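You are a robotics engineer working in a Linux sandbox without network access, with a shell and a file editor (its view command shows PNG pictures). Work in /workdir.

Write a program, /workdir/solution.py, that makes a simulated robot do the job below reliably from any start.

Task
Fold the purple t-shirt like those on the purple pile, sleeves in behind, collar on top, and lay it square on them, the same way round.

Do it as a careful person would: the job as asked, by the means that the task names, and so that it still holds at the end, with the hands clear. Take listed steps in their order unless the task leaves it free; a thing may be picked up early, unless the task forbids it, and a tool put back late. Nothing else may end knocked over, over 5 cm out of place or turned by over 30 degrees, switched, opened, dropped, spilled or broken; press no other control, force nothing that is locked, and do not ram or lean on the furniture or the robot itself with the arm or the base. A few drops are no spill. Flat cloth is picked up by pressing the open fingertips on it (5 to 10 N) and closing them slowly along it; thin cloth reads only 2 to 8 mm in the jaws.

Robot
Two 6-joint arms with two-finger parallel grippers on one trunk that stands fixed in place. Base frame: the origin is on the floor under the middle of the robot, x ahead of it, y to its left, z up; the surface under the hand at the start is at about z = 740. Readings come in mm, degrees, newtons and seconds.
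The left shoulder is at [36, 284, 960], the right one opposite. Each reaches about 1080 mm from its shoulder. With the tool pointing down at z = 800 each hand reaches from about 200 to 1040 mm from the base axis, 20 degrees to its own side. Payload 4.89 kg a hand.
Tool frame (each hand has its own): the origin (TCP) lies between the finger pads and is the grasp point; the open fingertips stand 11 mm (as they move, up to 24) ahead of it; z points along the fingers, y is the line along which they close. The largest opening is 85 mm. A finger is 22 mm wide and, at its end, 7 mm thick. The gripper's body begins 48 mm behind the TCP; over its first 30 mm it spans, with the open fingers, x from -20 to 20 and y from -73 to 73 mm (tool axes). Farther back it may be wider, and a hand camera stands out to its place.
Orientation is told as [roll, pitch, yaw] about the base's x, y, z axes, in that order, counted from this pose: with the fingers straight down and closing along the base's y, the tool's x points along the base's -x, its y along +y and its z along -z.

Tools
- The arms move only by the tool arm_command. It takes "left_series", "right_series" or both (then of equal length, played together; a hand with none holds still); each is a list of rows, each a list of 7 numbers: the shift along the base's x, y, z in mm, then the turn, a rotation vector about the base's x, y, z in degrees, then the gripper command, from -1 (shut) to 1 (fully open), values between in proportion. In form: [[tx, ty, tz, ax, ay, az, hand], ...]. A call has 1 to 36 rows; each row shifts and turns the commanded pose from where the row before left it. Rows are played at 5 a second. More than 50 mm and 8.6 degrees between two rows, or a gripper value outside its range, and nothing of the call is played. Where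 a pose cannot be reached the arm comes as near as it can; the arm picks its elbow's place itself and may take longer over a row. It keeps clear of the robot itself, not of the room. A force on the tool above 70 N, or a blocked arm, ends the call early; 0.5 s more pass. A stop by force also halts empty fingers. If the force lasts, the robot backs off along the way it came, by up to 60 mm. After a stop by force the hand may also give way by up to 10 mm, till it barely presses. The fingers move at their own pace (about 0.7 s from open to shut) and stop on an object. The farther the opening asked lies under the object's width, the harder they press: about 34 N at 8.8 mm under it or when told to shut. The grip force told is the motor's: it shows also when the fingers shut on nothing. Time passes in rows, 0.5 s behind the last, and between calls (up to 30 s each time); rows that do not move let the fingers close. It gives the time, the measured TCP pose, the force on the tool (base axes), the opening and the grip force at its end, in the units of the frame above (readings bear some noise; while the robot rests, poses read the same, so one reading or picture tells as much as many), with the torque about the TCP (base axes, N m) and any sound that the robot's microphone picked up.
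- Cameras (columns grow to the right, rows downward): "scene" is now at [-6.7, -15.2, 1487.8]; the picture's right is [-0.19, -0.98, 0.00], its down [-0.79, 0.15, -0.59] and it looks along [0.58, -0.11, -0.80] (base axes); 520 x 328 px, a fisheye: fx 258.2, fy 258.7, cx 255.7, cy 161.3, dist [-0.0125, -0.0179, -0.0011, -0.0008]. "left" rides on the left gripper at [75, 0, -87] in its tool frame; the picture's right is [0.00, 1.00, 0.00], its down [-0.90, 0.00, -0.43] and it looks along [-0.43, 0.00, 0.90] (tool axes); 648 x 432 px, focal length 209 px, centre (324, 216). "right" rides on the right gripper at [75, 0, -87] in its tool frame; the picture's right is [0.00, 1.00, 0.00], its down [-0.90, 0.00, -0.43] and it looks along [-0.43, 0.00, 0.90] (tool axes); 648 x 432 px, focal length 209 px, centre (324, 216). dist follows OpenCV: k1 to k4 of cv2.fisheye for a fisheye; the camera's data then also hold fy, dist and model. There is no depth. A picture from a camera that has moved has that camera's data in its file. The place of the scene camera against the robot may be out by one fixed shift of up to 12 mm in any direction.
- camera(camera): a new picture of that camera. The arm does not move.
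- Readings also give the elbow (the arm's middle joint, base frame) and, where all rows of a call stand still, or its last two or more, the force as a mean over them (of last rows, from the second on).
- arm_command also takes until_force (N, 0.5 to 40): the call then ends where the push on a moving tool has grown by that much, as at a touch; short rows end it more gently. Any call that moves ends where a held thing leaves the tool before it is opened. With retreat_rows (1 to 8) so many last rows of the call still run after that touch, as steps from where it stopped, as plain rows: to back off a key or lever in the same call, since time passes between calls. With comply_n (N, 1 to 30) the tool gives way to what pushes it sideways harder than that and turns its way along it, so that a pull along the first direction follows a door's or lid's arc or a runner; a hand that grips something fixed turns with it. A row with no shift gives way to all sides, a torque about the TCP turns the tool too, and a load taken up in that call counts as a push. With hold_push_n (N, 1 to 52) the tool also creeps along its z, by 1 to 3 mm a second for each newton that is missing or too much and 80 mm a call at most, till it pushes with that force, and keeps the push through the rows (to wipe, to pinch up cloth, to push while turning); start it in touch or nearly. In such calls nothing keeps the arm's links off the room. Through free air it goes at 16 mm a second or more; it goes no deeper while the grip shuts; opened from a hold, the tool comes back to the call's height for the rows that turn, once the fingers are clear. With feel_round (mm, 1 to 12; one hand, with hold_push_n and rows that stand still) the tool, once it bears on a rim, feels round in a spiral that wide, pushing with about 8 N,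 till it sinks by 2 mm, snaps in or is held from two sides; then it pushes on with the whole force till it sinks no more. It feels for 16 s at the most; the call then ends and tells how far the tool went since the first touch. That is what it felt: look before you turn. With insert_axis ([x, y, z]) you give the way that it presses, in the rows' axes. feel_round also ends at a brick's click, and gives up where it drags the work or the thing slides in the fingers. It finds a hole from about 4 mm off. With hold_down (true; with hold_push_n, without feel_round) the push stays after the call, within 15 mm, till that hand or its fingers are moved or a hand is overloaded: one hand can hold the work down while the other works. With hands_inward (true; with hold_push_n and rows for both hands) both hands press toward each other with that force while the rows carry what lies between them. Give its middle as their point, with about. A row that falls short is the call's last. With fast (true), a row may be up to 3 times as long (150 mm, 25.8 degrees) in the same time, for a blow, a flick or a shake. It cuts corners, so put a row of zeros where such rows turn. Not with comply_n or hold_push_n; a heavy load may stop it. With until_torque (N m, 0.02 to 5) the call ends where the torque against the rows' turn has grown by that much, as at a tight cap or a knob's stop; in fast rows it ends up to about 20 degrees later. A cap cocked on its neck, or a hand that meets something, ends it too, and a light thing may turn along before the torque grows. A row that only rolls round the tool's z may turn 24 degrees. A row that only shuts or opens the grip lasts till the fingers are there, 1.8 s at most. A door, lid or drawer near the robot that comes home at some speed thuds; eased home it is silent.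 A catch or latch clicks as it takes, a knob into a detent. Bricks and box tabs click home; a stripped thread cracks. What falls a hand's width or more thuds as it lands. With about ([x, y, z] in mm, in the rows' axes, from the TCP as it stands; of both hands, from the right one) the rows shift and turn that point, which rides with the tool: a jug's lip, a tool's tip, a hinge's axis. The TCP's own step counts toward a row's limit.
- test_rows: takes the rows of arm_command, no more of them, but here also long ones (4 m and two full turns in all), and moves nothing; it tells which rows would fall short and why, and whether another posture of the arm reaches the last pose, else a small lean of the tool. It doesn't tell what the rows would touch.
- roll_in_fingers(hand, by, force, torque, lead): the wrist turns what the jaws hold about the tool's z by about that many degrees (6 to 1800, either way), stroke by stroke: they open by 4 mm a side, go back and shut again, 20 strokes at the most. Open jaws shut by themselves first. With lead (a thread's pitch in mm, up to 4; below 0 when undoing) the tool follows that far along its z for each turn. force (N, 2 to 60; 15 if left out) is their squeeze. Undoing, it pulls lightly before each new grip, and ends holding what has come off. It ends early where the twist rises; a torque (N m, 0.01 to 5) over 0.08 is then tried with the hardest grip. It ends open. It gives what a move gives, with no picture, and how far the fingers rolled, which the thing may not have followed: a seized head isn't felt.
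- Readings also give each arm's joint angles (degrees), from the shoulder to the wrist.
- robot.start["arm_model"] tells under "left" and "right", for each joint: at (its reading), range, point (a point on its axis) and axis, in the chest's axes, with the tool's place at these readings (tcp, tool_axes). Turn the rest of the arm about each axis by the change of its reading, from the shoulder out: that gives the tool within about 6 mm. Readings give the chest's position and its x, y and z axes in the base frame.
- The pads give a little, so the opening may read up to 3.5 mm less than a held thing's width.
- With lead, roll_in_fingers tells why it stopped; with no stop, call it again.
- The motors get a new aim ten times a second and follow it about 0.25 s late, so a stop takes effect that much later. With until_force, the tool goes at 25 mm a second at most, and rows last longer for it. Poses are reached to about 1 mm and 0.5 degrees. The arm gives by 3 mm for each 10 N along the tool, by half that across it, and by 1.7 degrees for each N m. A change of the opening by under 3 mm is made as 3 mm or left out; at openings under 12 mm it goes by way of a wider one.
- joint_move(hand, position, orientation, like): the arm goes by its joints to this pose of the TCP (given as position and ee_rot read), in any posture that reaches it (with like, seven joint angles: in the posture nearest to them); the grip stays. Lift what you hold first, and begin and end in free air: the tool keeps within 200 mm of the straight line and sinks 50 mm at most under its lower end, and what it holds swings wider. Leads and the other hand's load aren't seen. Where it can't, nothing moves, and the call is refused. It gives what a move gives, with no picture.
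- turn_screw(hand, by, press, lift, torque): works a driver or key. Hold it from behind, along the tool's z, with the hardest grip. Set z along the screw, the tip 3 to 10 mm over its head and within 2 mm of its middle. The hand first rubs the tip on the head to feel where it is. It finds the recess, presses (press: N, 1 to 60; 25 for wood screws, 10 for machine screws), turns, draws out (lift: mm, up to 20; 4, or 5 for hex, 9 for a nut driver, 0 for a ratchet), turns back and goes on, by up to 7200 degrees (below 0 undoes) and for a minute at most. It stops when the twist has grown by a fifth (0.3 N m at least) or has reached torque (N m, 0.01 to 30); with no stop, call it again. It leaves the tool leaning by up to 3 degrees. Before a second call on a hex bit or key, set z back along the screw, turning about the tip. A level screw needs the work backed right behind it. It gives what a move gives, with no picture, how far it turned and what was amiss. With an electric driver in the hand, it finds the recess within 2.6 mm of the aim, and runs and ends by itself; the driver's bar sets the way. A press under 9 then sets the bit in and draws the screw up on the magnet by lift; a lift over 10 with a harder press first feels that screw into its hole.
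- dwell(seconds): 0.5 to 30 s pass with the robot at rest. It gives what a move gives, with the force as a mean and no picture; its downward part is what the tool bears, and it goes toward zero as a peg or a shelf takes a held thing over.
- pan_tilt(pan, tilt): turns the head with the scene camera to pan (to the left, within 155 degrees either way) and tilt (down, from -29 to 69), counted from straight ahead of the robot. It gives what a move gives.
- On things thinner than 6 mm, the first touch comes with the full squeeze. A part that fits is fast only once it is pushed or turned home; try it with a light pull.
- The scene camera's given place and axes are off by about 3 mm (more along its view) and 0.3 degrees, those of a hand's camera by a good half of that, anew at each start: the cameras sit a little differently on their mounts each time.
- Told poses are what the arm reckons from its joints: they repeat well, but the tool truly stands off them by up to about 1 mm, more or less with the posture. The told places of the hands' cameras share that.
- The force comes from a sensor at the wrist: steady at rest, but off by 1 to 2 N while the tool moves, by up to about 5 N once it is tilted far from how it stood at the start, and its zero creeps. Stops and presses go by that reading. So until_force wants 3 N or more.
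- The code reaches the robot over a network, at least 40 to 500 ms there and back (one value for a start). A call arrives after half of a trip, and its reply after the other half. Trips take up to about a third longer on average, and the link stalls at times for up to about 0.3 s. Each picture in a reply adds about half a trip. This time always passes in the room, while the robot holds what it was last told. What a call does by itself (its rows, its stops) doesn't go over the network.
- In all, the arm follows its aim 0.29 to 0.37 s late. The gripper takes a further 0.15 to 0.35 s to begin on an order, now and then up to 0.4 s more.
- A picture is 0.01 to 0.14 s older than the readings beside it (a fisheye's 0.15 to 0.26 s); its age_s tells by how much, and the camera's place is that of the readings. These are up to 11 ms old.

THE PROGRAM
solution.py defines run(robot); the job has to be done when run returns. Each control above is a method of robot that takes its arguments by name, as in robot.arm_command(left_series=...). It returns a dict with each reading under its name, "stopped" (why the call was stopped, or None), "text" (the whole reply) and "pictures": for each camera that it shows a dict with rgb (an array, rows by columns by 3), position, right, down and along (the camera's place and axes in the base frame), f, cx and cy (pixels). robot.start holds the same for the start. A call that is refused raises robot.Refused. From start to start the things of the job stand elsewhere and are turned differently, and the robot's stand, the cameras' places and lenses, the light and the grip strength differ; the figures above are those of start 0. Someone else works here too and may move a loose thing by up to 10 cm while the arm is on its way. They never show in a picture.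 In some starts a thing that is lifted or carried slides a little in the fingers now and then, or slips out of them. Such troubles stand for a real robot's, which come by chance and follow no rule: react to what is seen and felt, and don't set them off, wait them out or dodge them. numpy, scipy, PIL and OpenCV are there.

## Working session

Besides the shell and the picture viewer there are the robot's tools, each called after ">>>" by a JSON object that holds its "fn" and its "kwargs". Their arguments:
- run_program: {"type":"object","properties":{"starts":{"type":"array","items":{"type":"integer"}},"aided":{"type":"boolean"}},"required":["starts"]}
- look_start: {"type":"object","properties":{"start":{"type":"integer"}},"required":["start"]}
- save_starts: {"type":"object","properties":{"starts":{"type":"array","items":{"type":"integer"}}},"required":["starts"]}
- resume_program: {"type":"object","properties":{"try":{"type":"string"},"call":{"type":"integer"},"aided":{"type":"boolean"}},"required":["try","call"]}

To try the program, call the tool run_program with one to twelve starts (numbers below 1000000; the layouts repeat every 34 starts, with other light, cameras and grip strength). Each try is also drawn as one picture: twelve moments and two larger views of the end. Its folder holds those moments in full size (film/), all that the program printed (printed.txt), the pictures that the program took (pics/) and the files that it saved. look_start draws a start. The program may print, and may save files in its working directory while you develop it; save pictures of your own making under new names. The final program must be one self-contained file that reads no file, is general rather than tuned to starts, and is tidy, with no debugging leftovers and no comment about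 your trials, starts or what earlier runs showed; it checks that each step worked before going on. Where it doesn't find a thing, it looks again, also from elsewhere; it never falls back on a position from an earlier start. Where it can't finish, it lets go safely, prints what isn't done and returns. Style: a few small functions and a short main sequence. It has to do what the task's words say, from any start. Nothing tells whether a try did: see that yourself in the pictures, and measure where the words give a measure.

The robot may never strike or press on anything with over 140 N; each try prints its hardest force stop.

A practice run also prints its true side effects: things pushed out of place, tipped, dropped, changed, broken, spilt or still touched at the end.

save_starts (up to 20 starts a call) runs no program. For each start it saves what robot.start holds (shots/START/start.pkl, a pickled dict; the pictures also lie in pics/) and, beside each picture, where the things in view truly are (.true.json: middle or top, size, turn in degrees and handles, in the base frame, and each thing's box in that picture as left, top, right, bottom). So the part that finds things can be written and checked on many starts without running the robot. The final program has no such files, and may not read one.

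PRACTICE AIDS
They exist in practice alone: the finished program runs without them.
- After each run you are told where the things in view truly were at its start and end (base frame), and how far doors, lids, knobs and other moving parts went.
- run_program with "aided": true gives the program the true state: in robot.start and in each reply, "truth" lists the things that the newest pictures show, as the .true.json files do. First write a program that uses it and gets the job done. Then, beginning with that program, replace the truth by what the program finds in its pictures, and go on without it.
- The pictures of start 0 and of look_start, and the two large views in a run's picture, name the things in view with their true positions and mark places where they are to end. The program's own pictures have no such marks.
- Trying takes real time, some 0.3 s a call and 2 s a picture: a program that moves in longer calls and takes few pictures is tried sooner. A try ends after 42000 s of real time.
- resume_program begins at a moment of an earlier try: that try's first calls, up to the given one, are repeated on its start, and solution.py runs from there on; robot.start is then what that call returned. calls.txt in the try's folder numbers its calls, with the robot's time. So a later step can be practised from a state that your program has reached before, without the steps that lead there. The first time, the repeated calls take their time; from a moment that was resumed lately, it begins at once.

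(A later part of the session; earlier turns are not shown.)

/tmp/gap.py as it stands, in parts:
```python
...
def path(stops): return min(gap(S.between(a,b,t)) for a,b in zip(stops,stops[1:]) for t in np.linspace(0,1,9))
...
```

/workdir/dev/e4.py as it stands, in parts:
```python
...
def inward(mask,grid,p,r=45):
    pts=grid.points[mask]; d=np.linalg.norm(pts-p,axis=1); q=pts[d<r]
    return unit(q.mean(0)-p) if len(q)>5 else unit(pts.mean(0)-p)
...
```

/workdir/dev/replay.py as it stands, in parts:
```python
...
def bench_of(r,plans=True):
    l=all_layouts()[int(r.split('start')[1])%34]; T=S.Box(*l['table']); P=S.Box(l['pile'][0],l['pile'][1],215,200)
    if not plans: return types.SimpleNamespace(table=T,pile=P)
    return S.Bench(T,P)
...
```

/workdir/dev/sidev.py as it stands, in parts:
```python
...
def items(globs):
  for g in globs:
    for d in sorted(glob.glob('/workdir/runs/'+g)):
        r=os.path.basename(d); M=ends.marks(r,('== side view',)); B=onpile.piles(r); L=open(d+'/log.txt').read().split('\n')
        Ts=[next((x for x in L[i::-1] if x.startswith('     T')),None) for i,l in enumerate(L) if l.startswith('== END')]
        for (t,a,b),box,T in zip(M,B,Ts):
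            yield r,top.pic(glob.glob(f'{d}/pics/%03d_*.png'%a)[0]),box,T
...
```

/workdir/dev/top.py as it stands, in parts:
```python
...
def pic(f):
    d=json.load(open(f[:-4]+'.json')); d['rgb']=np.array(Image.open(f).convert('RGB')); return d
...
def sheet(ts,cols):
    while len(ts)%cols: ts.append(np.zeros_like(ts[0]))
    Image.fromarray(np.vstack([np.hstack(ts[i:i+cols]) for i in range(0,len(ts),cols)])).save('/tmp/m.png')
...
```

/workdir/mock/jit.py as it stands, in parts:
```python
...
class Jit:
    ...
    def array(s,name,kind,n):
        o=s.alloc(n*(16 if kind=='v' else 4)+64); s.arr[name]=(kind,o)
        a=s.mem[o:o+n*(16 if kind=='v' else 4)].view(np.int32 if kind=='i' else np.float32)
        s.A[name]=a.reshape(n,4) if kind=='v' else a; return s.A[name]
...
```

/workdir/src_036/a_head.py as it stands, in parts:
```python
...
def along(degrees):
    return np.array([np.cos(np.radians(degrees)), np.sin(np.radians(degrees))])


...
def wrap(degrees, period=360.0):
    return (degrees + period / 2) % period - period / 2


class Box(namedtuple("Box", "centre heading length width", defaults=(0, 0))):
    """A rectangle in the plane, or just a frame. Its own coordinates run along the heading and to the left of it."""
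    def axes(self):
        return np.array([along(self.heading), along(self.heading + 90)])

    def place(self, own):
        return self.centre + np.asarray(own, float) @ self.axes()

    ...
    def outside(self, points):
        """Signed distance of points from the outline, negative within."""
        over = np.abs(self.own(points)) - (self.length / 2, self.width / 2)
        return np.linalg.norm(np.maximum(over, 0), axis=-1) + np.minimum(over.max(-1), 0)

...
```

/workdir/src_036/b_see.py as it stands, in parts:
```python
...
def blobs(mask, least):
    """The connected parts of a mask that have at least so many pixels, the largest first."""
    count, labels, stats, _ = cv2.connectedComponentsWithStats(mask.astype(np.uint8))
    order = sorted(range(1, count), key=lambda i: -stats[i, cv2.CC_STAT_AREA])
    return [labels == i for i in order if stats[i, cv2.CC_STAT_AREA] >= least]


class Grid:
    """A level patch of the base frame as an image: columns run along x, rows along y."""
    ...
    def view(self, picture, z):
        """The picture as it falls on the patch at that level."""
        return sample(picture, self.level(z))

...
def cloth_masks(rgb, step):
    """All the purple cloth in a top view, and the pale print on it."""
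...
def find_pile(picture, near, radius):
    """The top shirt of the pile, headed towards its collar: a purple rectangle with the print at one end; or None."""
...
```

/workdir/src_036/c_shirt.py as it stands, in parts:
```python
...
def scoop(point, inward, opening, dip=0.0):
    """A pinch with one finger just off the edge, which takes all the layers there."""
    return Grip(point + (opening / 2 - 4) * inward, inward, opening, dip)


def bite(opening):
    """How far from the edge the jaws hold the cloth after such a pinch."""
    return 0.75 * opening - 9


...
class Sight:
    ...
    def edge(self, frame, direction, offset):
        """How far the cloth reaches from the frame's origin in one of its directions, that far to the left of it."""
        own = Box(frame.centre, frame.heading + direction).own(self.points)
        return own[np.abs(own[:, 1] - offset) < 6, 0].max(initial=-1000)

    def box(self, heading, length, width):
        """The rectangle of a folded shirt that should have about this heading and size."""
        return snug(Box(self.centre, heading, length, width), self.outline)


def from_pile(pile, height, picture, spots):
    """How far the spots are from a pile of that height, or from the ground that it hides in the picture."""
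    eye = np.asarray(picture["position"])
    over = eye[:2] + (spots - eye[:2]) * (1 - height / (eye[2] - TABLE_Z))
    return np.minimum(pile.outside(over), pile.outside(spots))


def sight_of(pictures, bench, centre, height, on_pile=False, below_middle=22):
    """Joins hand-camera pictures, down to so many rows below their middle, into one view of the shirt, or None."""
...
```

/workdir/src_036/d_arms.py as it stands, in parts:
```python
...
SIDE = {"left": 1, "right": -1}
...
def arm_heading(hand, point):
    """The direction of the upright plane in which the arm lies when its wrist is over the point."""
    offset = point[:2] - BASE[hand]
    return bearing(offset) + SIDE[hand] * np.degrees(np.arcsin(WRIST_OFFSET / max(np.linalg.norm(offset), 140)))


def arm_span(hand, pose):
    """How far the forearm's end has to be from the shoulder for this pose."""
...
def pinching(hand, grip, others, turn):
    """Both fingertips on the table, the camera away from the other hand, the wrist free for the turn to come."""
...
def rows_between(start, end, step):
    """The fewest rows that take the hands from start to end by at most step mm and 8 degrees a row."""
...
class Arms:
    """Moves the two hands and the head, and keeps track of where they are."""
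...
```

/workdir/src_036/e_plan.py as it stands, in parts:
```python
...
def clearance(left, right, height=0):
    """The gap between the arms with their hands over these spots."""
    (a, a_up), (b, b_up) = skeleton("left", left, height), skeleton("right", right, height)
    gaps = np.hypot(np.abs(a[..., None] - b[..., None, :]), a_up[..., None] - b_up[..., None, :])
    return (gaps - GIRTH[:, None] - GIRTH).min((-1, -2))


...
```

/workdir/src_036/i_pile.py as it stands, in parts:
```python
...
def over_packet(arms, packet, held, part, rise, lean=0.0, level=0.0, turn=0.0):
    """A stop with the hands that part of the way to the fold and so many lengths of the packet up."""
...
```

```bash
cd /workdir; cat /tmp/cross33.py; cat mock/replay.py | head -40; ls mock; cat src/c_shirt.py
```

```text
import sys; sys.path[:0]=['/tmp','/workdir/dev','/workdir/mock','/workdir']
from all33 import *
for r in sys.argv[1:]:
    for e in ends(r):
        pile,s,box,prof,F=measure(e); ks,kb,kf=packet(e); kb=kb._replace(heading=S.wrap(kb.heading))
        grips={};out=[];held={}
        for hand,side in S.SIDE.items():
            corner=np.array([min(ks.edge(kb,0,side*S.CORNER)-4,kb.length/2-18),side*(S.CORNER+14)]); inward=-S.along(side*S.PACKET_SLANT)
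            grips[hand]=S.scoop(kb.place(corner),inward@kb.axes(),64,6); held[hand]=corner+S.bite(64)*inward
        for hand,g in grips.items():
            p=S.pinching(hand,g,[grips[o].spot for o in grips if o!=hand],0)
            c=24*max(0.9-abs(S.along(p.yaw+90)@kb.axes()[0]),0)
            goal=S.Box(pile.place((-8,0)),pile.heading,*kb[2:]); q=S.reaching(hand,goal.place(held[hand]),57,p.yaw+S.wrap(goal.heading-kb.heading),0,-8*goal.axes()[0])
            out.append('%s jaw%4.0f lean%s c%3.0f held%s | yaw err %3.0f lean %s'%(hand[0],S.wrap(p.yaw+90-kb.heading,180),p.lean@kb.axes().T,c,held[hand],q.yaw-p.yaw-S.wrap(goal.heading-kb.heading),q.lean@goal.axes().T))
        m0=kb.own(ks.chest.place(S.MOON)); m1=pile.own(s.chest.place(S.MOON))
        print(r[9:],'%4.0f'%e[0],'hd %3.0f'%kb.heading,'L%.0f'%kb.length,'moon',m0,'->',m1,'dW %2.0f'%(box.width-kb.width),'h %.0f'%np.percentile(prof,95),*out)
cloth.py
full.py
jit.py
par.py
t1.py
t2.py
t3.py
t4.py
world.py


# ---------------------------------------------------------------- the shirt's shape

# The flat shirt, from the middle of its hem: along towards the collar, and to the side.
HEM_CORNER, ARMPIT, CUFF, SLEEVE_TIP, SLEEVE_TOP = (0, 166), (272, 167), (263, 208), (356, 260), (403, 197)
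SHOULDER, NECK_SIDE, COLLAR_TIP, NAPE = (439, 135), (463, 72), (474, 54), (460, 0)
HALF_PATTERN = np.array([(0, 0), HEM_CORNER, ARMPIT, CUFF, SLEEVE_TIP, SLEEVE_TOP, SHOULDER, NECK_SIDE, COLLAR_TIP,
                         NAPE], float)
# The print is a crescent: a disc less a cut-out, each given by its middle and its radius.
MOON, MOON_RADIUS, CUT, CUT_RADIUS = np.array([300.0, 0.0]), 56.0, np.array([300.0, -26.0]), 45.0
SPACING = 6.0

# A pinch: where, along which line, how far open, and by how many degrees the outer finger is held lower.
Grip = namedtuple("Grip", "spot inward opening dip", defaults=(40.0, 0.0))


def scoop(point, inward, opening, dip=0.0):
    """A pinch with one finger just off the edge, which takes all the layers there."""
    return Grip(point + (opening / 2 - 4) * inward, inward, opening, dip)


def bite(opening):
    """How far from the edge the jaws hold the cloth after such a pinch."""
    return 0.75 * opening - 9


def resample(polygon):
    """Evenly spaced points round a polygon, anticlockwise, and the outward normals there."""
    if cv2.contourArea(np.float32(polygon), True) < 0:
        polygon = polygon[::-1]
    closed = np.vstack([polygon, polygon[:1]])
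    walked = np.append(0, np.cumsum(distance(closed[1:], closed[:-1])))
    points = np.stack([np.interp(np.arange(0, walked[-1], SPACING), walked, c) for c in closed.T], -1)
    return points, across(unit(np.roll(points, 2, 0) - np.roll(points, -2, 0)))


PATTERN, PATTERN_NORMALS = resample(np.vstack([HALF_PATTERN, HALF_PATTERN[-2:0:-1] * (1, -1)]))


def stretch(start, end, side=1):
    """The part of the pattern's edge within a rectangle of its own coordinates."""
    corners = np.multiply([start, end], (1, side))
    return ((PATTERN >= corners.min(0)) & (PATTERN <= corners.max(0))).all(1)


WHOLE, NECK = stretch((-5, -300), (500, 300)), stretch((430, -130), (500, 130))


def chest_frame(grid, pale):
    """Where the flat shirt would lie, judged by its print alone; None if too little of that shows."""
    parts = blobs(pale, 2000 / grid.step ** 2)
    if not parts:
        return None
    edge = resample(grid.outline(parts[0]))[0]

    def frame_at(x, y, heading):
        return Box(np.array([x, y]), heading).moved(-MOON)

    def errors(numbers):
        own = frame_at(*numbers).own(edge)
        return np.maximum(distance(own, MOON) - MOON_RADIUS, CUT_RADIUS - distance(own, CUT)) + 1

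    guesses = ([*(edge.mean(0) - 20 * along(heading + 90)), heading] for heading in range(0, 360, 45))
    best = min((least_squares(errors, guess, loss="cauchy", f_scale=3, max_nfev=25) for guess in guesses),
               key=lambda result: result.cost)
    return frame_at(*best.x) if SPACING * np.sum(np.abs(best.fun) < 4) > 200 else None


class Sight:
    """The shirt as seen from above."""

    def __init__(self, grid, mask, pale, creased):
        self.points, self.creased = grid.points[mask], creased[mask]
        self.area, self.centre = grid.area(mask), self.points.mean(0)
        self.chest = chest_frame(grid, pale & mask)
        self.outline, self.normals = resample(ndimage.gaussian_filter1d(grid.outline(mask), 1.5, axis=0, mode="wrap"))
        self.tree = cKDTree(np.hstack([self.outline, 18 * self.normals]))

    def matches(self, frame):
        """For each point of the pattern laid at the frame: how well the outline follows it, and which point does."""
        gap, nearest = self.tree.query(np.hstack([frame.place(PATTERN), 18 * PATTERN_NORMALS @ frame.axes()]))
        return np.exp(-(gap / 11) ** 2), nearest

    def settle(self, frame, part=WHOLE, stiffness=0.5):
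        """Nudges that part of the pattern on to the outline that it nearly follows; stiffness holds back its turn."""
        pivot = PATTERN[part].mean(0)
        for softness in (0.12, 0.12, 0.25, 0.25, 0.5, 0.5, 1, 1):
            quality, nearest = self.matches(frame)
            placed, normals = frame.place(PATTERN), self.normals[nearest]
            levers = np.column_stack([normals, (across(placed - frame.place(pivot)) * normals).sum(1) / 300])
            weighted = levers.T * part * quality ** softness
            errors = ((self.outline[nearest] - placed) * normals).sum(1)
            change = np.linalg.solve(weighted @ levers + np.diag([0.5, 0.5, stiffness]), weighted @ errors)
            frame = Box(frame.place(pivot) + change[:2], frame.heading + np.degrees(change[2] / 300)).moved(-pivot)
        return frame

    def support(self, frame):
        """The length of outline that the pattern explains, less a share for the cloth that lies outside it."""
        quality, _ = self.matches(frame)
        polygon, probes = np.float32(PATTERN[::2]), frame.own(self.points[::97]).tolist()
        stray = np.mean([cv2.pointPolygonTest(polygon, probe, True) < -12 for probe in probes])
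        return SPACING * quality.sum() - stray * self.area / 50

    def vote(self, heading):
        """How many points of the outline agree on one frame of that heading for the pattern, and that frame."""
        axes = Box(0, heading).axes()
        seen, known = np.nonzero(self.normals @ (PATTERN_NORMALS @ axes).T > 0.96)
        offsets = self.outline[seen] - PATTERN[known] @ axes - self.centre
        votes, *edges = np.histogram2d(*offsets.T, bins=100, range=[(-600, 600)] * 2)
        votes = cv2.GaussianBlur(votes, (0, 0), 0.7)
        row, column = np.unravel_index(votes.argmax(), votes.shape)
        return votes.max(), Box(self.centre + (edges[0][row] + 6, edges[1][column] + 6), heading)

    def fit(self):
        """Where the flat pattern lies, judged by the print and by as much of the outline as shows."""
        if self.chest:
            guesses = [Box(self.chest.place(MOON), self.chest.heading + turn).moved(-MOON) for turn in (0, -7, 7)]
        else:
            guesses = [frame for _, frame in sorted(map(self.vote, range(0, 360, 5)), key=lambda vote: -vote[0])[:24]]
        return max(map(self.settle, guesses), key=self.support)

    def follows(self, frame, part):
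        """The share of that part of the pattern's edge that shows in the outline."""
        return np.mean(self.matches(frame)[0][part] > 0.25)

    def creases(self, box):
        """The share of the cloth within the box that shows creases or edges."""
        return np.append(self.creased[box.outside(self.points) < 0], True).mean()

    def nearest(self, point):
        return self.outline[distance(self.outline, point).argmin()]

    def grip(self, point, opening=40.0):
        """The pinch across the edge at a point of the outline."""
        return scoop(point, unit(self.points[distance(self.points, point) < 45].mean(0) - point), opening)

    def edge(self, frame, direction, offset):
        """How far the cloth reaches from the frame's origin in one of its directions, that far to the left of it."""
        own = Box(frame.centre, frame.heading + direction).own(self.points)
        return own[np.abs(own[:, 1] - offset) < 6, 0].max(initial=-1000)

    def box(self, heading, length, width):
        """The rectangle of a folded shirt that should have about this heading and size."""
        return snug(Box(self.centre, heading, length, width), self.outline)


def from_pile(pile, height, picture, spots):
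    """How far the spots are from a pile of that height, or from the ground that it hides in the picture."""
    eye = np.asarray(picture["position"])
    over = eye[:2] + (spots - eye[:2]) * (1 - height / (eye[2] - TABLE_Z))
    return np.minimum(pile.outside(over), pile.outside(spots))


def sight_of(pictures, bench, centre, height, on_pile=False, below_middle=22):
    """Joins hand-camera pictures, down to so many rows below their middle, into one view of the shirt, or None."""
    grid = Grid(centre, 560, 2.5)
    nearest = np.full(grid.points.shape[:2], np.inf)
    cloth, pale, creased = np.zeros((3,) + nearest.shape, bool)
    for picture in pictures:
        column, row = np.moveaxis(project(picture, grid.level(TABLE_Z + height)), -1, 0)
        clear = (np.abs(column - picture["cx"]) < picture["cx"] - 2) & (row > 1) & (row < picture["cy"] + below_middle)
        clear &= on_pile | (from_pile(bench.pile, PILE_HEIGHT, picture, grid.points) > 28)
        from_eye = np.where(clear, distance(grid.points, picture["position"][:2]), np.inf)
        better, nearest = from_eye < nearest, np.minimum(nearest, from_eye)
        rgb = grid.view(picture, TABLE_Z + height)
        its_cloth, its_print = cloth_masks(rgb, grid.step)
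        its_creases = crease_mask(rgb, is_purple(rgb) & its_cloth & ~its_print)
        cloth[better], pale[better], creased[better] = its_cloth[better], its_print[better], its_creases[better]
    parts = blobs(cloth & (bench.table.outside(grid.points) < 25), 8000 / grid.step ** 2)
    return Sight(grid, ndimage.binary_fill_holes(parts[0]), pale, creased) if parts else Nonecat: mock/replay.py: No such file or directory
```

View /workdir/runs/036_start424/film/02_592s.png

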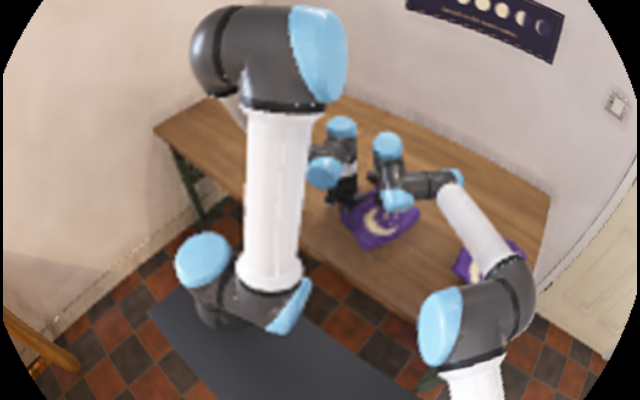

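```bash
cd /workdir; cat dev/replay.py | head -30; cat > /tmp/g424.py <<'E'
import sys,glob; sys.path[:0]=['/tmp','/workdir/dev','/workdir/mock','/workdir']
import top,numpy as np,solution as S
np.set_printoptions(suppress=True,precision=0,linewidth=200)
d='/workdir/runs/036_start424/pics/'
for l,r,p in (('141_left','142_right','144_right'),('275_left','276_right','278_right')):
    pile=S.find_pile(top.pic(d+p+'.png'),np.array([632.,-68.]),200); print('pile',pile)
    ps=[top.pic(d+x+'.png') for x in (l,r)]; c=np.mean([q['position'][:2] for q in ps],0)
    bench=type('B',(),dict(pile=pile,table=S.Box(c,0,2000,2000)))
    s=S.sight_of(ps,bench,c,14); kb=s.box(s.chest.heading,*S.PACKET_SIZE); kb=kb._replace(heading=S.wrap(kb.heading)); print('packet',kb)
    grips={};pts={}
    for hand,side in S.SIDE.items():
        corner=np.array([min(s.edge(kb,0,side*S.CORNER)-4,kb.length/2-18),side*(S.CORNER+14)]); inward=-S.along(side*S.PACKET_SLANT)
        grips[hand]=S.scoop(kb.place(corner),inward@kb.axes(),64,6); pts[hand]=corner+S.bite(64)*inward
    arms=S.Arms.__new__(S.Arms); arms.pose={h:S.pinching(h,g,[grips[o].spot for o in grips if o!=h],0)._replace(opening=0) for h,g in grips.items()}
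    held={}
    for hand,grip in grips.items():
        pose=arms.pose[hand]; print(hand,pose, 'heading',S.arm_heading(hand,pose.point))
        drawn=18*max(abs(S.along(pose.yaw)@kb.axes()[0])-0.45,0)*S.SIDE[hand]
        held[hand]=pts[hand]-(0,drawn),kb.axes()@(pose.lean-grip.dip*grip.inward)
    print(held)
    def show(tag,st):
        print(tag,*['%s %s yaw %.0f (hd %.0f) lean %s span %.0f |'%(h[0],q.point,q.yaw,S.arm_heading(h,q.point),q.lean,S.arm_span(h,q)) for h,q in st.items()],'clear %.0f'%S.clearance(st['left'].point[:2],st['right'].point[:2],st['left'].point[2]-S.TABLE_Z))
    for stage in S.LIFTING:
        st=S.over_packet(arms,kb,held,*stage); show(stage,st)
    arms.pose=st
    goal=S.Box(pile.place((-8,0)),pile.heading,*kb[2:]); turn=S.wrap(goal.heading-kb.heading); print('turn',turn)
    prev=None
    for stage in S.LAYING:
        st=S.over_packet(arms,goal,held,*stage,S.PILE_HEIGHT+16,turn); show(stage,st)
        if prev: print('   rows',len(S.rows_between(prev,st,25)['left']))
        prev=st
E
python3 /tmp/g424.py
```

```text
"""python3 dev/replay.py RUNGLOB...: offline decisions at each LOOK, and print pixels at each hang"""
import sys,glob,os,re; sys.path[:0]=['/workdir/dev','/workdir/mock','/workdir']
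import top,ends,numpy as np,solution as S,types
from layouts import all_layouts
from multiprocessing import Pool
def bench_of(r,plans=True):
    l=all_layouts()[int(r.split('start')[1])%34]; T=S.Box(*l['table']); P=S.Box(l['pile'][0],l['pile'][1],215,200)
    if not plans: return types.SimpleNamespace(table=T,pile=P)
    return S.Bench(T,P)
def pics(r,ns): return [top.pic(glob.glob(f'/workdir/runs/{r}/pics/%03d_*.png'%n)[0]) for n in ns]
def one(r):
    out=[]; S.say=lambda *a:out.append(' '.join(map(str,a))); b=bench_of(r); L=open(f'/workdir/runs/{r}/log.txt').read()
    if b.park and 'pushed' in L.split('== LOOK')[0]: b.plan_round(b.park)
    txt=f'{r} plans '+str({k[0][0]+str(k[1]):round(float(v[0]),1) for k,v in b.plans.items()})
    for t,a,c in ends.marks(r,('== LOOK',)):
        ps=pics(r,(a,c)); s=S.sight_of(ps,b,np.mean([p['position'][:2] for p in ps],0),4)
        if not s: continue
        f=s.fit(); txt+=f'\n {a} area {s.area/1000:.0f} print {s.print_area:.0f} chest {bool(s.chest)}'
        for side in (1,-1) if s.chest and s.area>115000 else ():
            out.clear(); g=S.side_grips(s,f,side,1.15,0); txt+=' | '+out[0][5:].replace('0.','.')
            for hands in (S.HANDS,S.HANDS[::-1]) if g else ():
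                G=dict(zip(hands,g[1])); sp=[G[h].spot for h in S.HANDS]; txt+=' %s %.1f+%.1f+%.1f'%(hands[0][0],S.pair_strain(*sp),b.near_wall(*sp)/2,b.drawback(hands[0],[side]))
    return txt
if __name__=='__main__':
    np.set_printoptions(suppress=True,precision=2,linewidth=200)
    for t in Pool(2).map(one,[os.path.basename(d) for g in sys.argv[1:] for d in sorted(glob.glob('/workdir/runs/'+g))]): print(t)
pile Box(centre=array([633., -70.]), heading=np.float64(-5.958604760932838), length=np.float64(214.34363597808147), width=np.float64(196.5776394024762))
packet Box(centre=array([573., 300.]), heading=np.float64(69.20600931671015), length=np.float64(220.2869296304633), width=np.float64(198.92869714875212))
left Pose(point=array([514., 384., 741.]), yaw=np.float64(4.206009316710148), lean=array([ 0., -6.]), opening=0) heading 12.521944466461957
right Pose(point=array([675., 333., 744.]), yaw=np.float64(10.330840112240459), lean=array([21.,  2.]), opening=0) heading 42.81717913437073
{'left': (array([47., 80.]), array([0., 0.])), 'right': (array([ 57., -78.]), array([ 15., -21.]))}
(0.15, 0.6) l [507. 351. 835.] yaw 4 (hd 8) lean [0. 0.] span 360 | r [657. 302. 840.] yaw 10 (hd 42) lean [25.  6.] span 748 | clear 24
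(0.7, 1.05) l [476. 270. 905.] yaw 4 (hd -2) lean [0. 0.] span 384 | r [625. 216. 915.] yaw 10 (hd 39) lean [25.  6.] span 672 | clear 22
(0.85, 1.5) l [468. 247. 976.] yaw 4 (hd -5) lean [0. 0.] span 427 | r [616. 193. 990.] yaw 10 (hd 38) lean [25.  6.] span 670 | clear 21
turn -75.164614077643
(1, 1.25, 0) l [524.  21. 994.] yaw -71 (hd -28) lean [0. 0.] span 580 | r [ 507. -136. 1006.] yaw -65 (hd 18) lean [ 13. -22.] span 517 | clear 38
(0.98, 0.93, 0) l [527.  21. 944.] yaw -71 (hd -28) lean [0. 0.] span 558 | r [ 511. -136.  952.] yaw -65 (hd 18) lean [ 13. -22.] span 491 | clear 38
   rows 3
(0.68, 0.78, 0) l [574.  16. 920.] yaw -71 (hd -26) lean [0. 0.] span 585 | r [ 561. -142.  927.] yaw -65 (hd 16) lean [ 13. -22.] span 510 | clear 38
   rows 3
(0.3, 0.45, 4) l [634.   9. 868.] yaw -71 (hd -25) lean [-4.  0.] span 635 | r [ 624. -148.  872.] yaw -65 (hd 13) lean [  9. -22.] span 551 | clear 38
   rows 4
(0.05, 0.2, 8) l [673.   5. 829.] yaw -71 (hd -24) lean [-8.  1.] span 677 | r [ 665. -153.  830.] yaw -65 (hd 12) lean [  5. -22.] span 588 | clear 38
   rows 3
(-0.01, 0.08, 8) l [682.   4. 810.] yaw -71 (hd -23) lean [-8.  1.] span 682 | r [ 675. -154.  810.] yaw -65 (hd 12) lean [  5. -22.] span 592 | clear 38
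   rows 1
(0.02, 0, 8) l [677.   5. 797.] yaw -71 (hd -24) lean [-8.  1.] span 675 | r [ 670. -153.  797.] yaw -65 (hd 12) lean [  5. -22.] span 586 | clear 38
   rows 1
pile Box(centre=array([634., -73.]), heading=np.float64(-2.6896058898383624), length=np.float64(214.19701669569605), width=np.float64(196.8919328247204))
packet Box(centre=array([576., 309.]), heading=np.float64(72.91629506310903), length=np.float64(230.87275608541606), width=np.float64(222.0903144723032))
left Pose(point=array([517., 402., 741.]), yaw=np.float64(7.916295063109029), lean=array([ 1., -6.]), opening=0) heading 14.801231143902708
right Pose(point=array([677., 351., 745.]), yaw=np.float64(16.79561008010893), lean=array([24.,  6.]), opening=0) heading 43.53704735949244
{'left': (array([62., 80.]), array([0., 0.])), 'right': (array([ 61., -78.]), array([ 18., -23.]))}
(0.15, 0.6) l [511. 366. 847.] yaw 8 (hd 10) lean [0. 0.] span 366 | r [660. 319. 846.] yaw 17 (hd 43) lean [28. 11.] span 745 | clear 19
(0.7, 1.05) l [482. 272. 926.] yaw 8 (hd -2) lean [0. 0.] span 399 | r [632. 226. 925.] yaw 17 (hd 40) lean [28. 11.] span 665 | clear 17
(0.85, 1.5) l [ 474.  247. 1006.] yaw 8 (hd -5) lean [0. 0.] span 452 | r [ 624.  201. 1004.] yaw 17 (hd 39) lean [28. 11.] span 664 | clear 15
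turn -75.6059009529474
(1, 1.25, 0) l [ 515.   12. 1019.] yaw -68 (hd -29) lean [0. 0.] span 592 | r [ 507. -145. 1017.] yaw -59 (hd 17) lean [ 17. -24.] span 503 | clear 37
(0.98, 0.93, 0) l [518.  12. 962.] yaw -68 (hd -29) lean [0. 0.] span 565 | r [ 511. -145.  961.] yaw -59 (hd 17) lean [ 17. -24.] span 476 | clear 37
   rows 3
(0.68, 0.78, 0) l [571.   9. 935.] yaw -68 (hd -27) lean [0. 0.] span 593 | r [ 564. -148.  935.] yaw -59 (hd 15) lean [ 17. -24.] span 497 | clear 37
   rows 3
(0.3, 0.45, 4) l [639.   6. 877.] yaw -68 (hd -25) lean [-4.  0.] span 643 | r [ 631. -151.  876.] yaw -59 (hd 13) lean [ 13. -24.] span 542 | clear 37
   rows 4
(0.05, 0.2, 8) l [683.   4. 833.] yaw -68 (hd -23) lean [-8.  0.] span 686 | r [ 675. -153.  832.] yaw -59 (hd 12) lean [  9. -24.] span 583 | clear 37
   rows 3
(-0.01, 0.08, 8) l [694.   4. 811.] yaw -68 (hd -23) lean [-8.  0.] span 691 | r [ 685. -153.  811.] yaw -59 (hd 12) lean [  9. -24.] span 588 | clear 37
   rows 1
(0.02, 0, 8) l [688.   4. 797.] yaw -68 (hd -23) lean [-8.  0.] span 684 | r [ 680. -153.  797.] yaw -59 (hd 12) lean [  9. -24.] span 581 | clear 37
   rows 1
```

```bash
cd /workdir; python3 /tmp/cross33.py $(ls runs | grep ^036 | grep -v 424) 2>&1 | cut -c1-260; grep -n "held\|^#\|!" runs/035_start417/log.txt | cut -c1-230; grep -rh "meet" runs/*/log.txt runs/*/printed.txt 2>/dev/null | cut -c1-260 | sort | uniq -c | sort -rn | head -8
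```

```text
425  264 hd  48 L227 moon [-50.  -7.] -> [-42.  -7.] dW 13 h 33 l jaw  25 lean[-5. -3.] c  0 held[60. 80.] | yaw err   0 lean [-8. -0.] r jaw -25 lean[-5.  3.] c  0 held[ 60. -80.] | yaw err   0 lean [-8. -0.]
426  279 hd -28 L227 moon [-41.  16.] -> [-40.  21.] dW 11 h 42 l jaw  25 lean[-5. -3.] c  0 held[60. 80.] | yaw err   0 lean [-7. -1.] r jaw -25 lean[-5.  3.] c  0 held[ 60. -80.] | yaw err   0 lean [-8. -0.]
426  545 hd  51 L233 moon [-59.   8.] -> [-53.  11.] dW 15 h 39 l jaw  25 lean[-5. -3.] c  0 held[63. 80.] | yaw err   0 lean [-7. -1.] r jaw -25 lean[-5.  3.] c  0 held[ 63. -80.] | yaw err   0 lean [-8. -0.]
427  597 hd  59 L221 moon [-57. -11.] -> [-66. -12.] dW  0 h 39 l jaw  25 lean[-5. -3.] c  0 held[57. 80.] | yaw err   0 lean [-8. -0.] r jaw  85 lean[26. -2.] c 19 held[ 55. -80.] | yaw err   0 lean [-8. -0.]
427  801 hd  57 L212 moon [-41. -17.] -> [-56. -16.] dW  8 h 41 l jaw  25 lean[-5. -3.] c  0 held[53. 80.] | yaw err   0 lean [-8.  0.] r jaw  87 lean[24. -1.] c 20 held[ 53. -80.] | yaw err   0 lean [-8.  0.]
428  220 hd -18 L223 moon [-55.   6.] -> [-55.  12.] dW  9 h 42 l jaw  25 lean[-5. -3.] c  0 held[58. 80.] | yaw err   0 lean [-5. -1.] r jaw -25 lean[-5.  3.] c  0 held[ 58. -80.] | yaw err  -0 lean [-8. -0.]
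429  189 hd  52 L230 moon [-39.  10.] -> [-34.   8.] dW 17 h 37 l jaw  25 lean[-5. -3.] c  0 held[61. 80.] | yaw err   0 lean [-8. -0.] r jaw -25 lean[-5.  3.] c  0 held[ 61. -80.] | yaw err   0 lean [-8. -0.]
430  253 hd -28 L225 moon [-35.  18.] -> [-39.  20.] dW  8 h 44 l jaw  25 lean[-5. -3.] c  0 held[59. 80.] | yaw err   0 lean [-8. -0.] r jaw -25 lean[-5.  3.] c  0 held[ 59. -80.] | yaw err   0 lean [-8. -0.]
430  528 hd  42 L217 moon [-61.  10.] -> [-54.  12.] dW 10 h 42 l jaw  25 lean[-5. -3.] c  0 held[55. 80.] | yaw err   0 lean [-8. -0.] r jaw -25 lean[-5.  3.] c  0 held[ 55. -80.] | yaw err   0 lean [-8. -0.]
431  652 hd -36 L224 moon [-55.  14.] -> [-52.  24.] dW  8 h 36 l jaw  25 lean[-5. -3.] c  0 held[59. 80.] | yaw err  -0 lean [-8. -0.] r jaw -25 lean[-5.  3.] c  0 held[ 59. -80.] | yaw err   0 lean [-8. -0.]
432  262 hd -28 L225 moon [-48.   3.] -> [-45.   5.] dW 10 h 42 l jaw  25 lean[-5. -3.] c  0 held[59. 80.] | yaw err   0 lean [-7. -1.] r jaw -25 lean[-5.  3.] c  0 held[ 59. -80.] | yaw err   0 lean [-8. -0.]
433  188 hd  59 L231 moon [-60.   7.] -> [-55.   5.] dW 32 h 37 l jaw  25 lean[-5. -3.] c  0 held[62. 80.] | yaw err   0 lean [-8.  0.] r jaw -25 lean[-5.  3.] c  0 held[ 62. -80.] | yaw err   0 lean [-8.  0.]
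434  299 hd -15 L232 moon [-45.   3.] -> [-41.   5.] dW 16 h 34 l jaw  25 lean[-5. -3.] c  0 held[62. 80.] | yaw err   0 lean [-8. -0.] r jaw -25 lean[-5.  3.] c  0 held[ 62. -80.] | yaw err   0 lean [-8. -0.]
435  206 hd  54 L233 moon [-55.  -8.] -> [-53. -22.] dW 11 h 34 l jaw  25 lean[-5. -3.] c  0 held[63. 80.] | yaw err   0 lean [-8.  0.] r jaw -60 lean[5. 7.] c 10 held[ 63. -80.] | yaw err   0 lean [-8.  0.]
1:#0 start t=160.1 real=0 l(666 372 1192|0 0 -90|F -1 1 0|o 85.1) r(664 111 1192|-6 -4 90|F 0 0 -0|o 85.1) 
3:#1 arm_co  t=161.2 real=1 l(666 372 1192|-0 -0 -90|F -0 0 0|o 85.1) r(664 111 1191|-7 -4 90|F 0 0 -0|o 85.1) 
4:#2 camera left
5:#3 camera right
7:#4 arm_co  t=164.6 real=4 l(667 372 1192|-0 -0 -90|F -0 0 1|o 85.1) r(548 -122 1013|-0 0 90|F -0 0 0|o 85.1) 
8:#5 camera right
10:#6 arm_co  t=169.2 real=13 l(645 364 782|-6 0 -8|F -0 0 1|o 64.0) r(782 261 783|1 -23 58|F 0 -0 -0|o 64.0) 
12:#7 arm_co  t=174.6 real=128 l(648 362 771|-7 -0 -8|F 5 -8 11|o 9.6) r(779 265 773|2 -24 58|F -7 6 10|o 9.3) 
15:== held {'left': (array([62.6, 79.5]), array([-0.5, -0.6])), 'right': (array([ 62.6, -69.6]), array([29. , -0.2]))}
16:#8 arm_co  t=177.9 real=201 l(559 226 1025|-0 -0 -8|F 3 -2 -0|o 9.0) r(682 131 1019|-1 -29 58|F -3 3 -1|o 8.3) 
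18:#9 arm_co  t=181.7 real=286 l(408 -105 1042|-1 -0 -52|F 0 -2 0|o 8.3) r(434 -253 1040|-1 -29 15|F -0 2 -0|o 8.0) 
20:#10 arm_co  t=185.8 real=358 l(584 -64 821|-8 3 -52|F 0 -2 2|o 8.3) r(606 -213 819|-1 -22 14|F 1 2 4|o 8.0) 
22:#11 arm_co  t=187.9 real=400 l(583 -64 820|-8 3 -52|F -1 0 1|o 40.3) r(606 -212 819|-0 -22 14|F 0 -0 0|o 40.0) 
24:#12 arm_co  t=189.7 real=429 l(585 -63 934|-0 0 -52|F -1 0 0|o 40.3) r(601 -214 932|-1 0 14|F -0 0 -0|o 40.0) 
26:#13 arm_co  t=194.3 real=458 l(606 -61 848|0 0 38|F -0 1 1|o 29.4) r(642 -213 848|0 0 -12|F 0 0 0|o 30.1) 
28:#14 arm_co  t=196.0 real=490 l(606 -61 818|-0 -0 38|F -0 0 4|o 29.4) r(641 -213 818|0 0 -12|F -0 -0 1|o 30.1) 
30:#15 arm_co  t=197.3 real=515 l(606 -60 912|0 -0 38|F -1 0 0|o 29.4) r(642 -213 912|0 -0 -12|F -0 0 -0|o 30.1) 
32:#16 arm_co  t=199.5 real=521 l(444 -99 848|0 0 38|F -1 1 1|o 29.4) r(480 -250 848|0 0 -12|F -0 0 1|o 30.1) 
33:#17 arm_co  t=201.2 real=544 l(445 -98 817|-0 0 38|F -1 0 2|o 29.4) r(480 -250 818|0 0 -12|F -0 0 1|o 30.1) 
35:#18 arm_co  t=202.7 real=575 l(444 -99 913|-0 0 38|F -1 0 1|o 29.4) r(479 -251 912|0 0 -12|F -0 0 -0|o 30.1) 
37:#19 arm_co  t=207.1 real=578 l(548 -24 1192|0 -0 -90|F -1 0 0|o 85.1) r(548 -284 1193|-0 0 90|F 0 0 -1|o 85.1) 
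38:#20 camera left
39:#21 camera right
42:#22 arm_co  t=211.8 real=584 l(442 27 864|-1 -65 -59|F 0 -2 2|o 85.1) r(548 -284 1192|-0 0 90|F -0 -0 0|o 85.1) 
43:#23 camera left
44:#24 arm_co  t=214.1 real=586 l(442 27 1064|0 -65 -60|F 0 -2 1|o 85.1) r(548 -284 1192|-0 0 90|F 0 0 -0|o 85.1) 
      2      ! right hand out of reach, approached as far as the arm can: row 1 (row 1: the arm would meet the other arm; short by 32.0 mm and 0.0 degrees)
      2      ! left hand out of reach, approached as far as the arm can: row 17 (row 17: the arm would meet the other arm; short by 11.0 mm and 1.0 degrees)
      1 right hand would fall short: row 3 (row 3: the arm would meet the other arm; short by 48.0 mm and 2.0 degrees; no clear posture reaches the last pose 
      1 right hand would fall short: row 3 (row 3: the arm would meet the other arm; short by 285.0 mm and 0.0 degrees; another posture of the arm reaches the
      1 right hand would fall short: row 3 (row 3: the arm would meet the other arm; short by 160.0 mm and 0.0 degrees; another posture of the arm reaches the
      1 left hand would fall short: row 3 (row 3: the arm would meet the other arm; short by 452.0 mm and 0.0 degrees; another posture of the arm reaches the 
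      1 left hand would fall short: row 3 (row 3: the arm would meet the other arm; short by 252.0 mm and 0.0 degrees; no clear posture reaches the last pose 
      1 left hand would fall short: row 2, 3 (row 2: the arm would meet the other arm; short by 18.0 mm and 1.0 degrees; another posture of the arm reaches th
```

```bash
cd /workdir; cat /tmp/smoke.py; cat > /tmp/l424.py <<'E'
import sys,glob; sys.path[:0]=['/tmp','/workdir/dev','/workdir/mock','/workdir']
import top,numpy as np,solution as S,cv2
from replay import bench_of
np.set_printoptions(suppress=True,precision=0,linewidth=200)
b=bench_of('036_start424',False); print(b)
pile=S.Box(np.array([634.,-73.]),-2.7,214,197); ts=[]
for n in (154,157,160,288,291,294):
    p=top.pic('/workdir/runs/036_start424/pics/%d_scene.png'%n); grid=S.Grid((800,0),900,5.)
    cloth,_=S.cloth_masks(grid.view(p,S.TABLE_Z+15),grid.step)
    free=S.from_pile(pile,80,p,grid.points)>35
    parts=S.blobs(cloth&free&(b.table.outside(grid.points)<0),1)
    print(n,[int(q.sum()*25) for q in parts[:3]], 'most out',pile.outside(grid.points[cloth&(pile.outside(grid.points)<200)]).max())
    g=S.Grid((600,-70),250,500/326); v=g.view(p,790).copy(); v[np.abs(pile.outside(g.points))<1]=(255,0,0); ts.append(np.ascontiguousarray(v.transpose(1,0,2)[::-1,::-1][:326,:326]))
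top.sheet(ts,6)
E
rm -f /tmp/m.png; python3 /tmp/l424.py
```

```text
import sys;sys.path.insert(0,'/workdir/mock')
from full import *
def go(n):
    src=mk.final().replace('raise Trouble(','print(').replace('raise Missed(','print(')
    S=mk.module(src=src)
    W=World(n,1); B=S.Bench(W.table,W.pile)
    _,F=B.best([170],lambda h,at:10*B.cover(at,(-230,230),(-250,250))+S.strain('left',at(0,0),900)+S.strain('right',at(0,0),1000)); W.c.flat(F.centre,170,1); W.c.run(.3)
    W.begin(); arms=S.Arms(W); b=S.survey(arms); s=S.look(arms,b,S.fetch(arms,b))
    line=S.fold_line(b,s,s.fit(),1,0); p=S.fold_first_side(arms,b,*line)
    try: print(S.finish_and_stack(arms,b,p,line[0]))
    except S.GiveUp as e: print(e)
    S.report(arms,S.Trouble('x')); print(S.fetch(arms,b))
    print(n,W.t,W.notes)
pmap(go,[(0,),(2,)])
namespace(table=Box(centre=array([740., 540.]), heading=90.0, length=np.float64(1548.0), width=np.float64(804.0)), pile=Box(centre=array([632., -68.]), heading=-4.0, length=215, width=200))
154 [] most out 32.995556256864205
157 [] most out 23.242189760792712
160 [] most out 35.00335486940526
288 [5575] most out 64.82836731357779
291 [6675] most out 70.05834894193586
294 [5525] most out 64.59283506002956
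```

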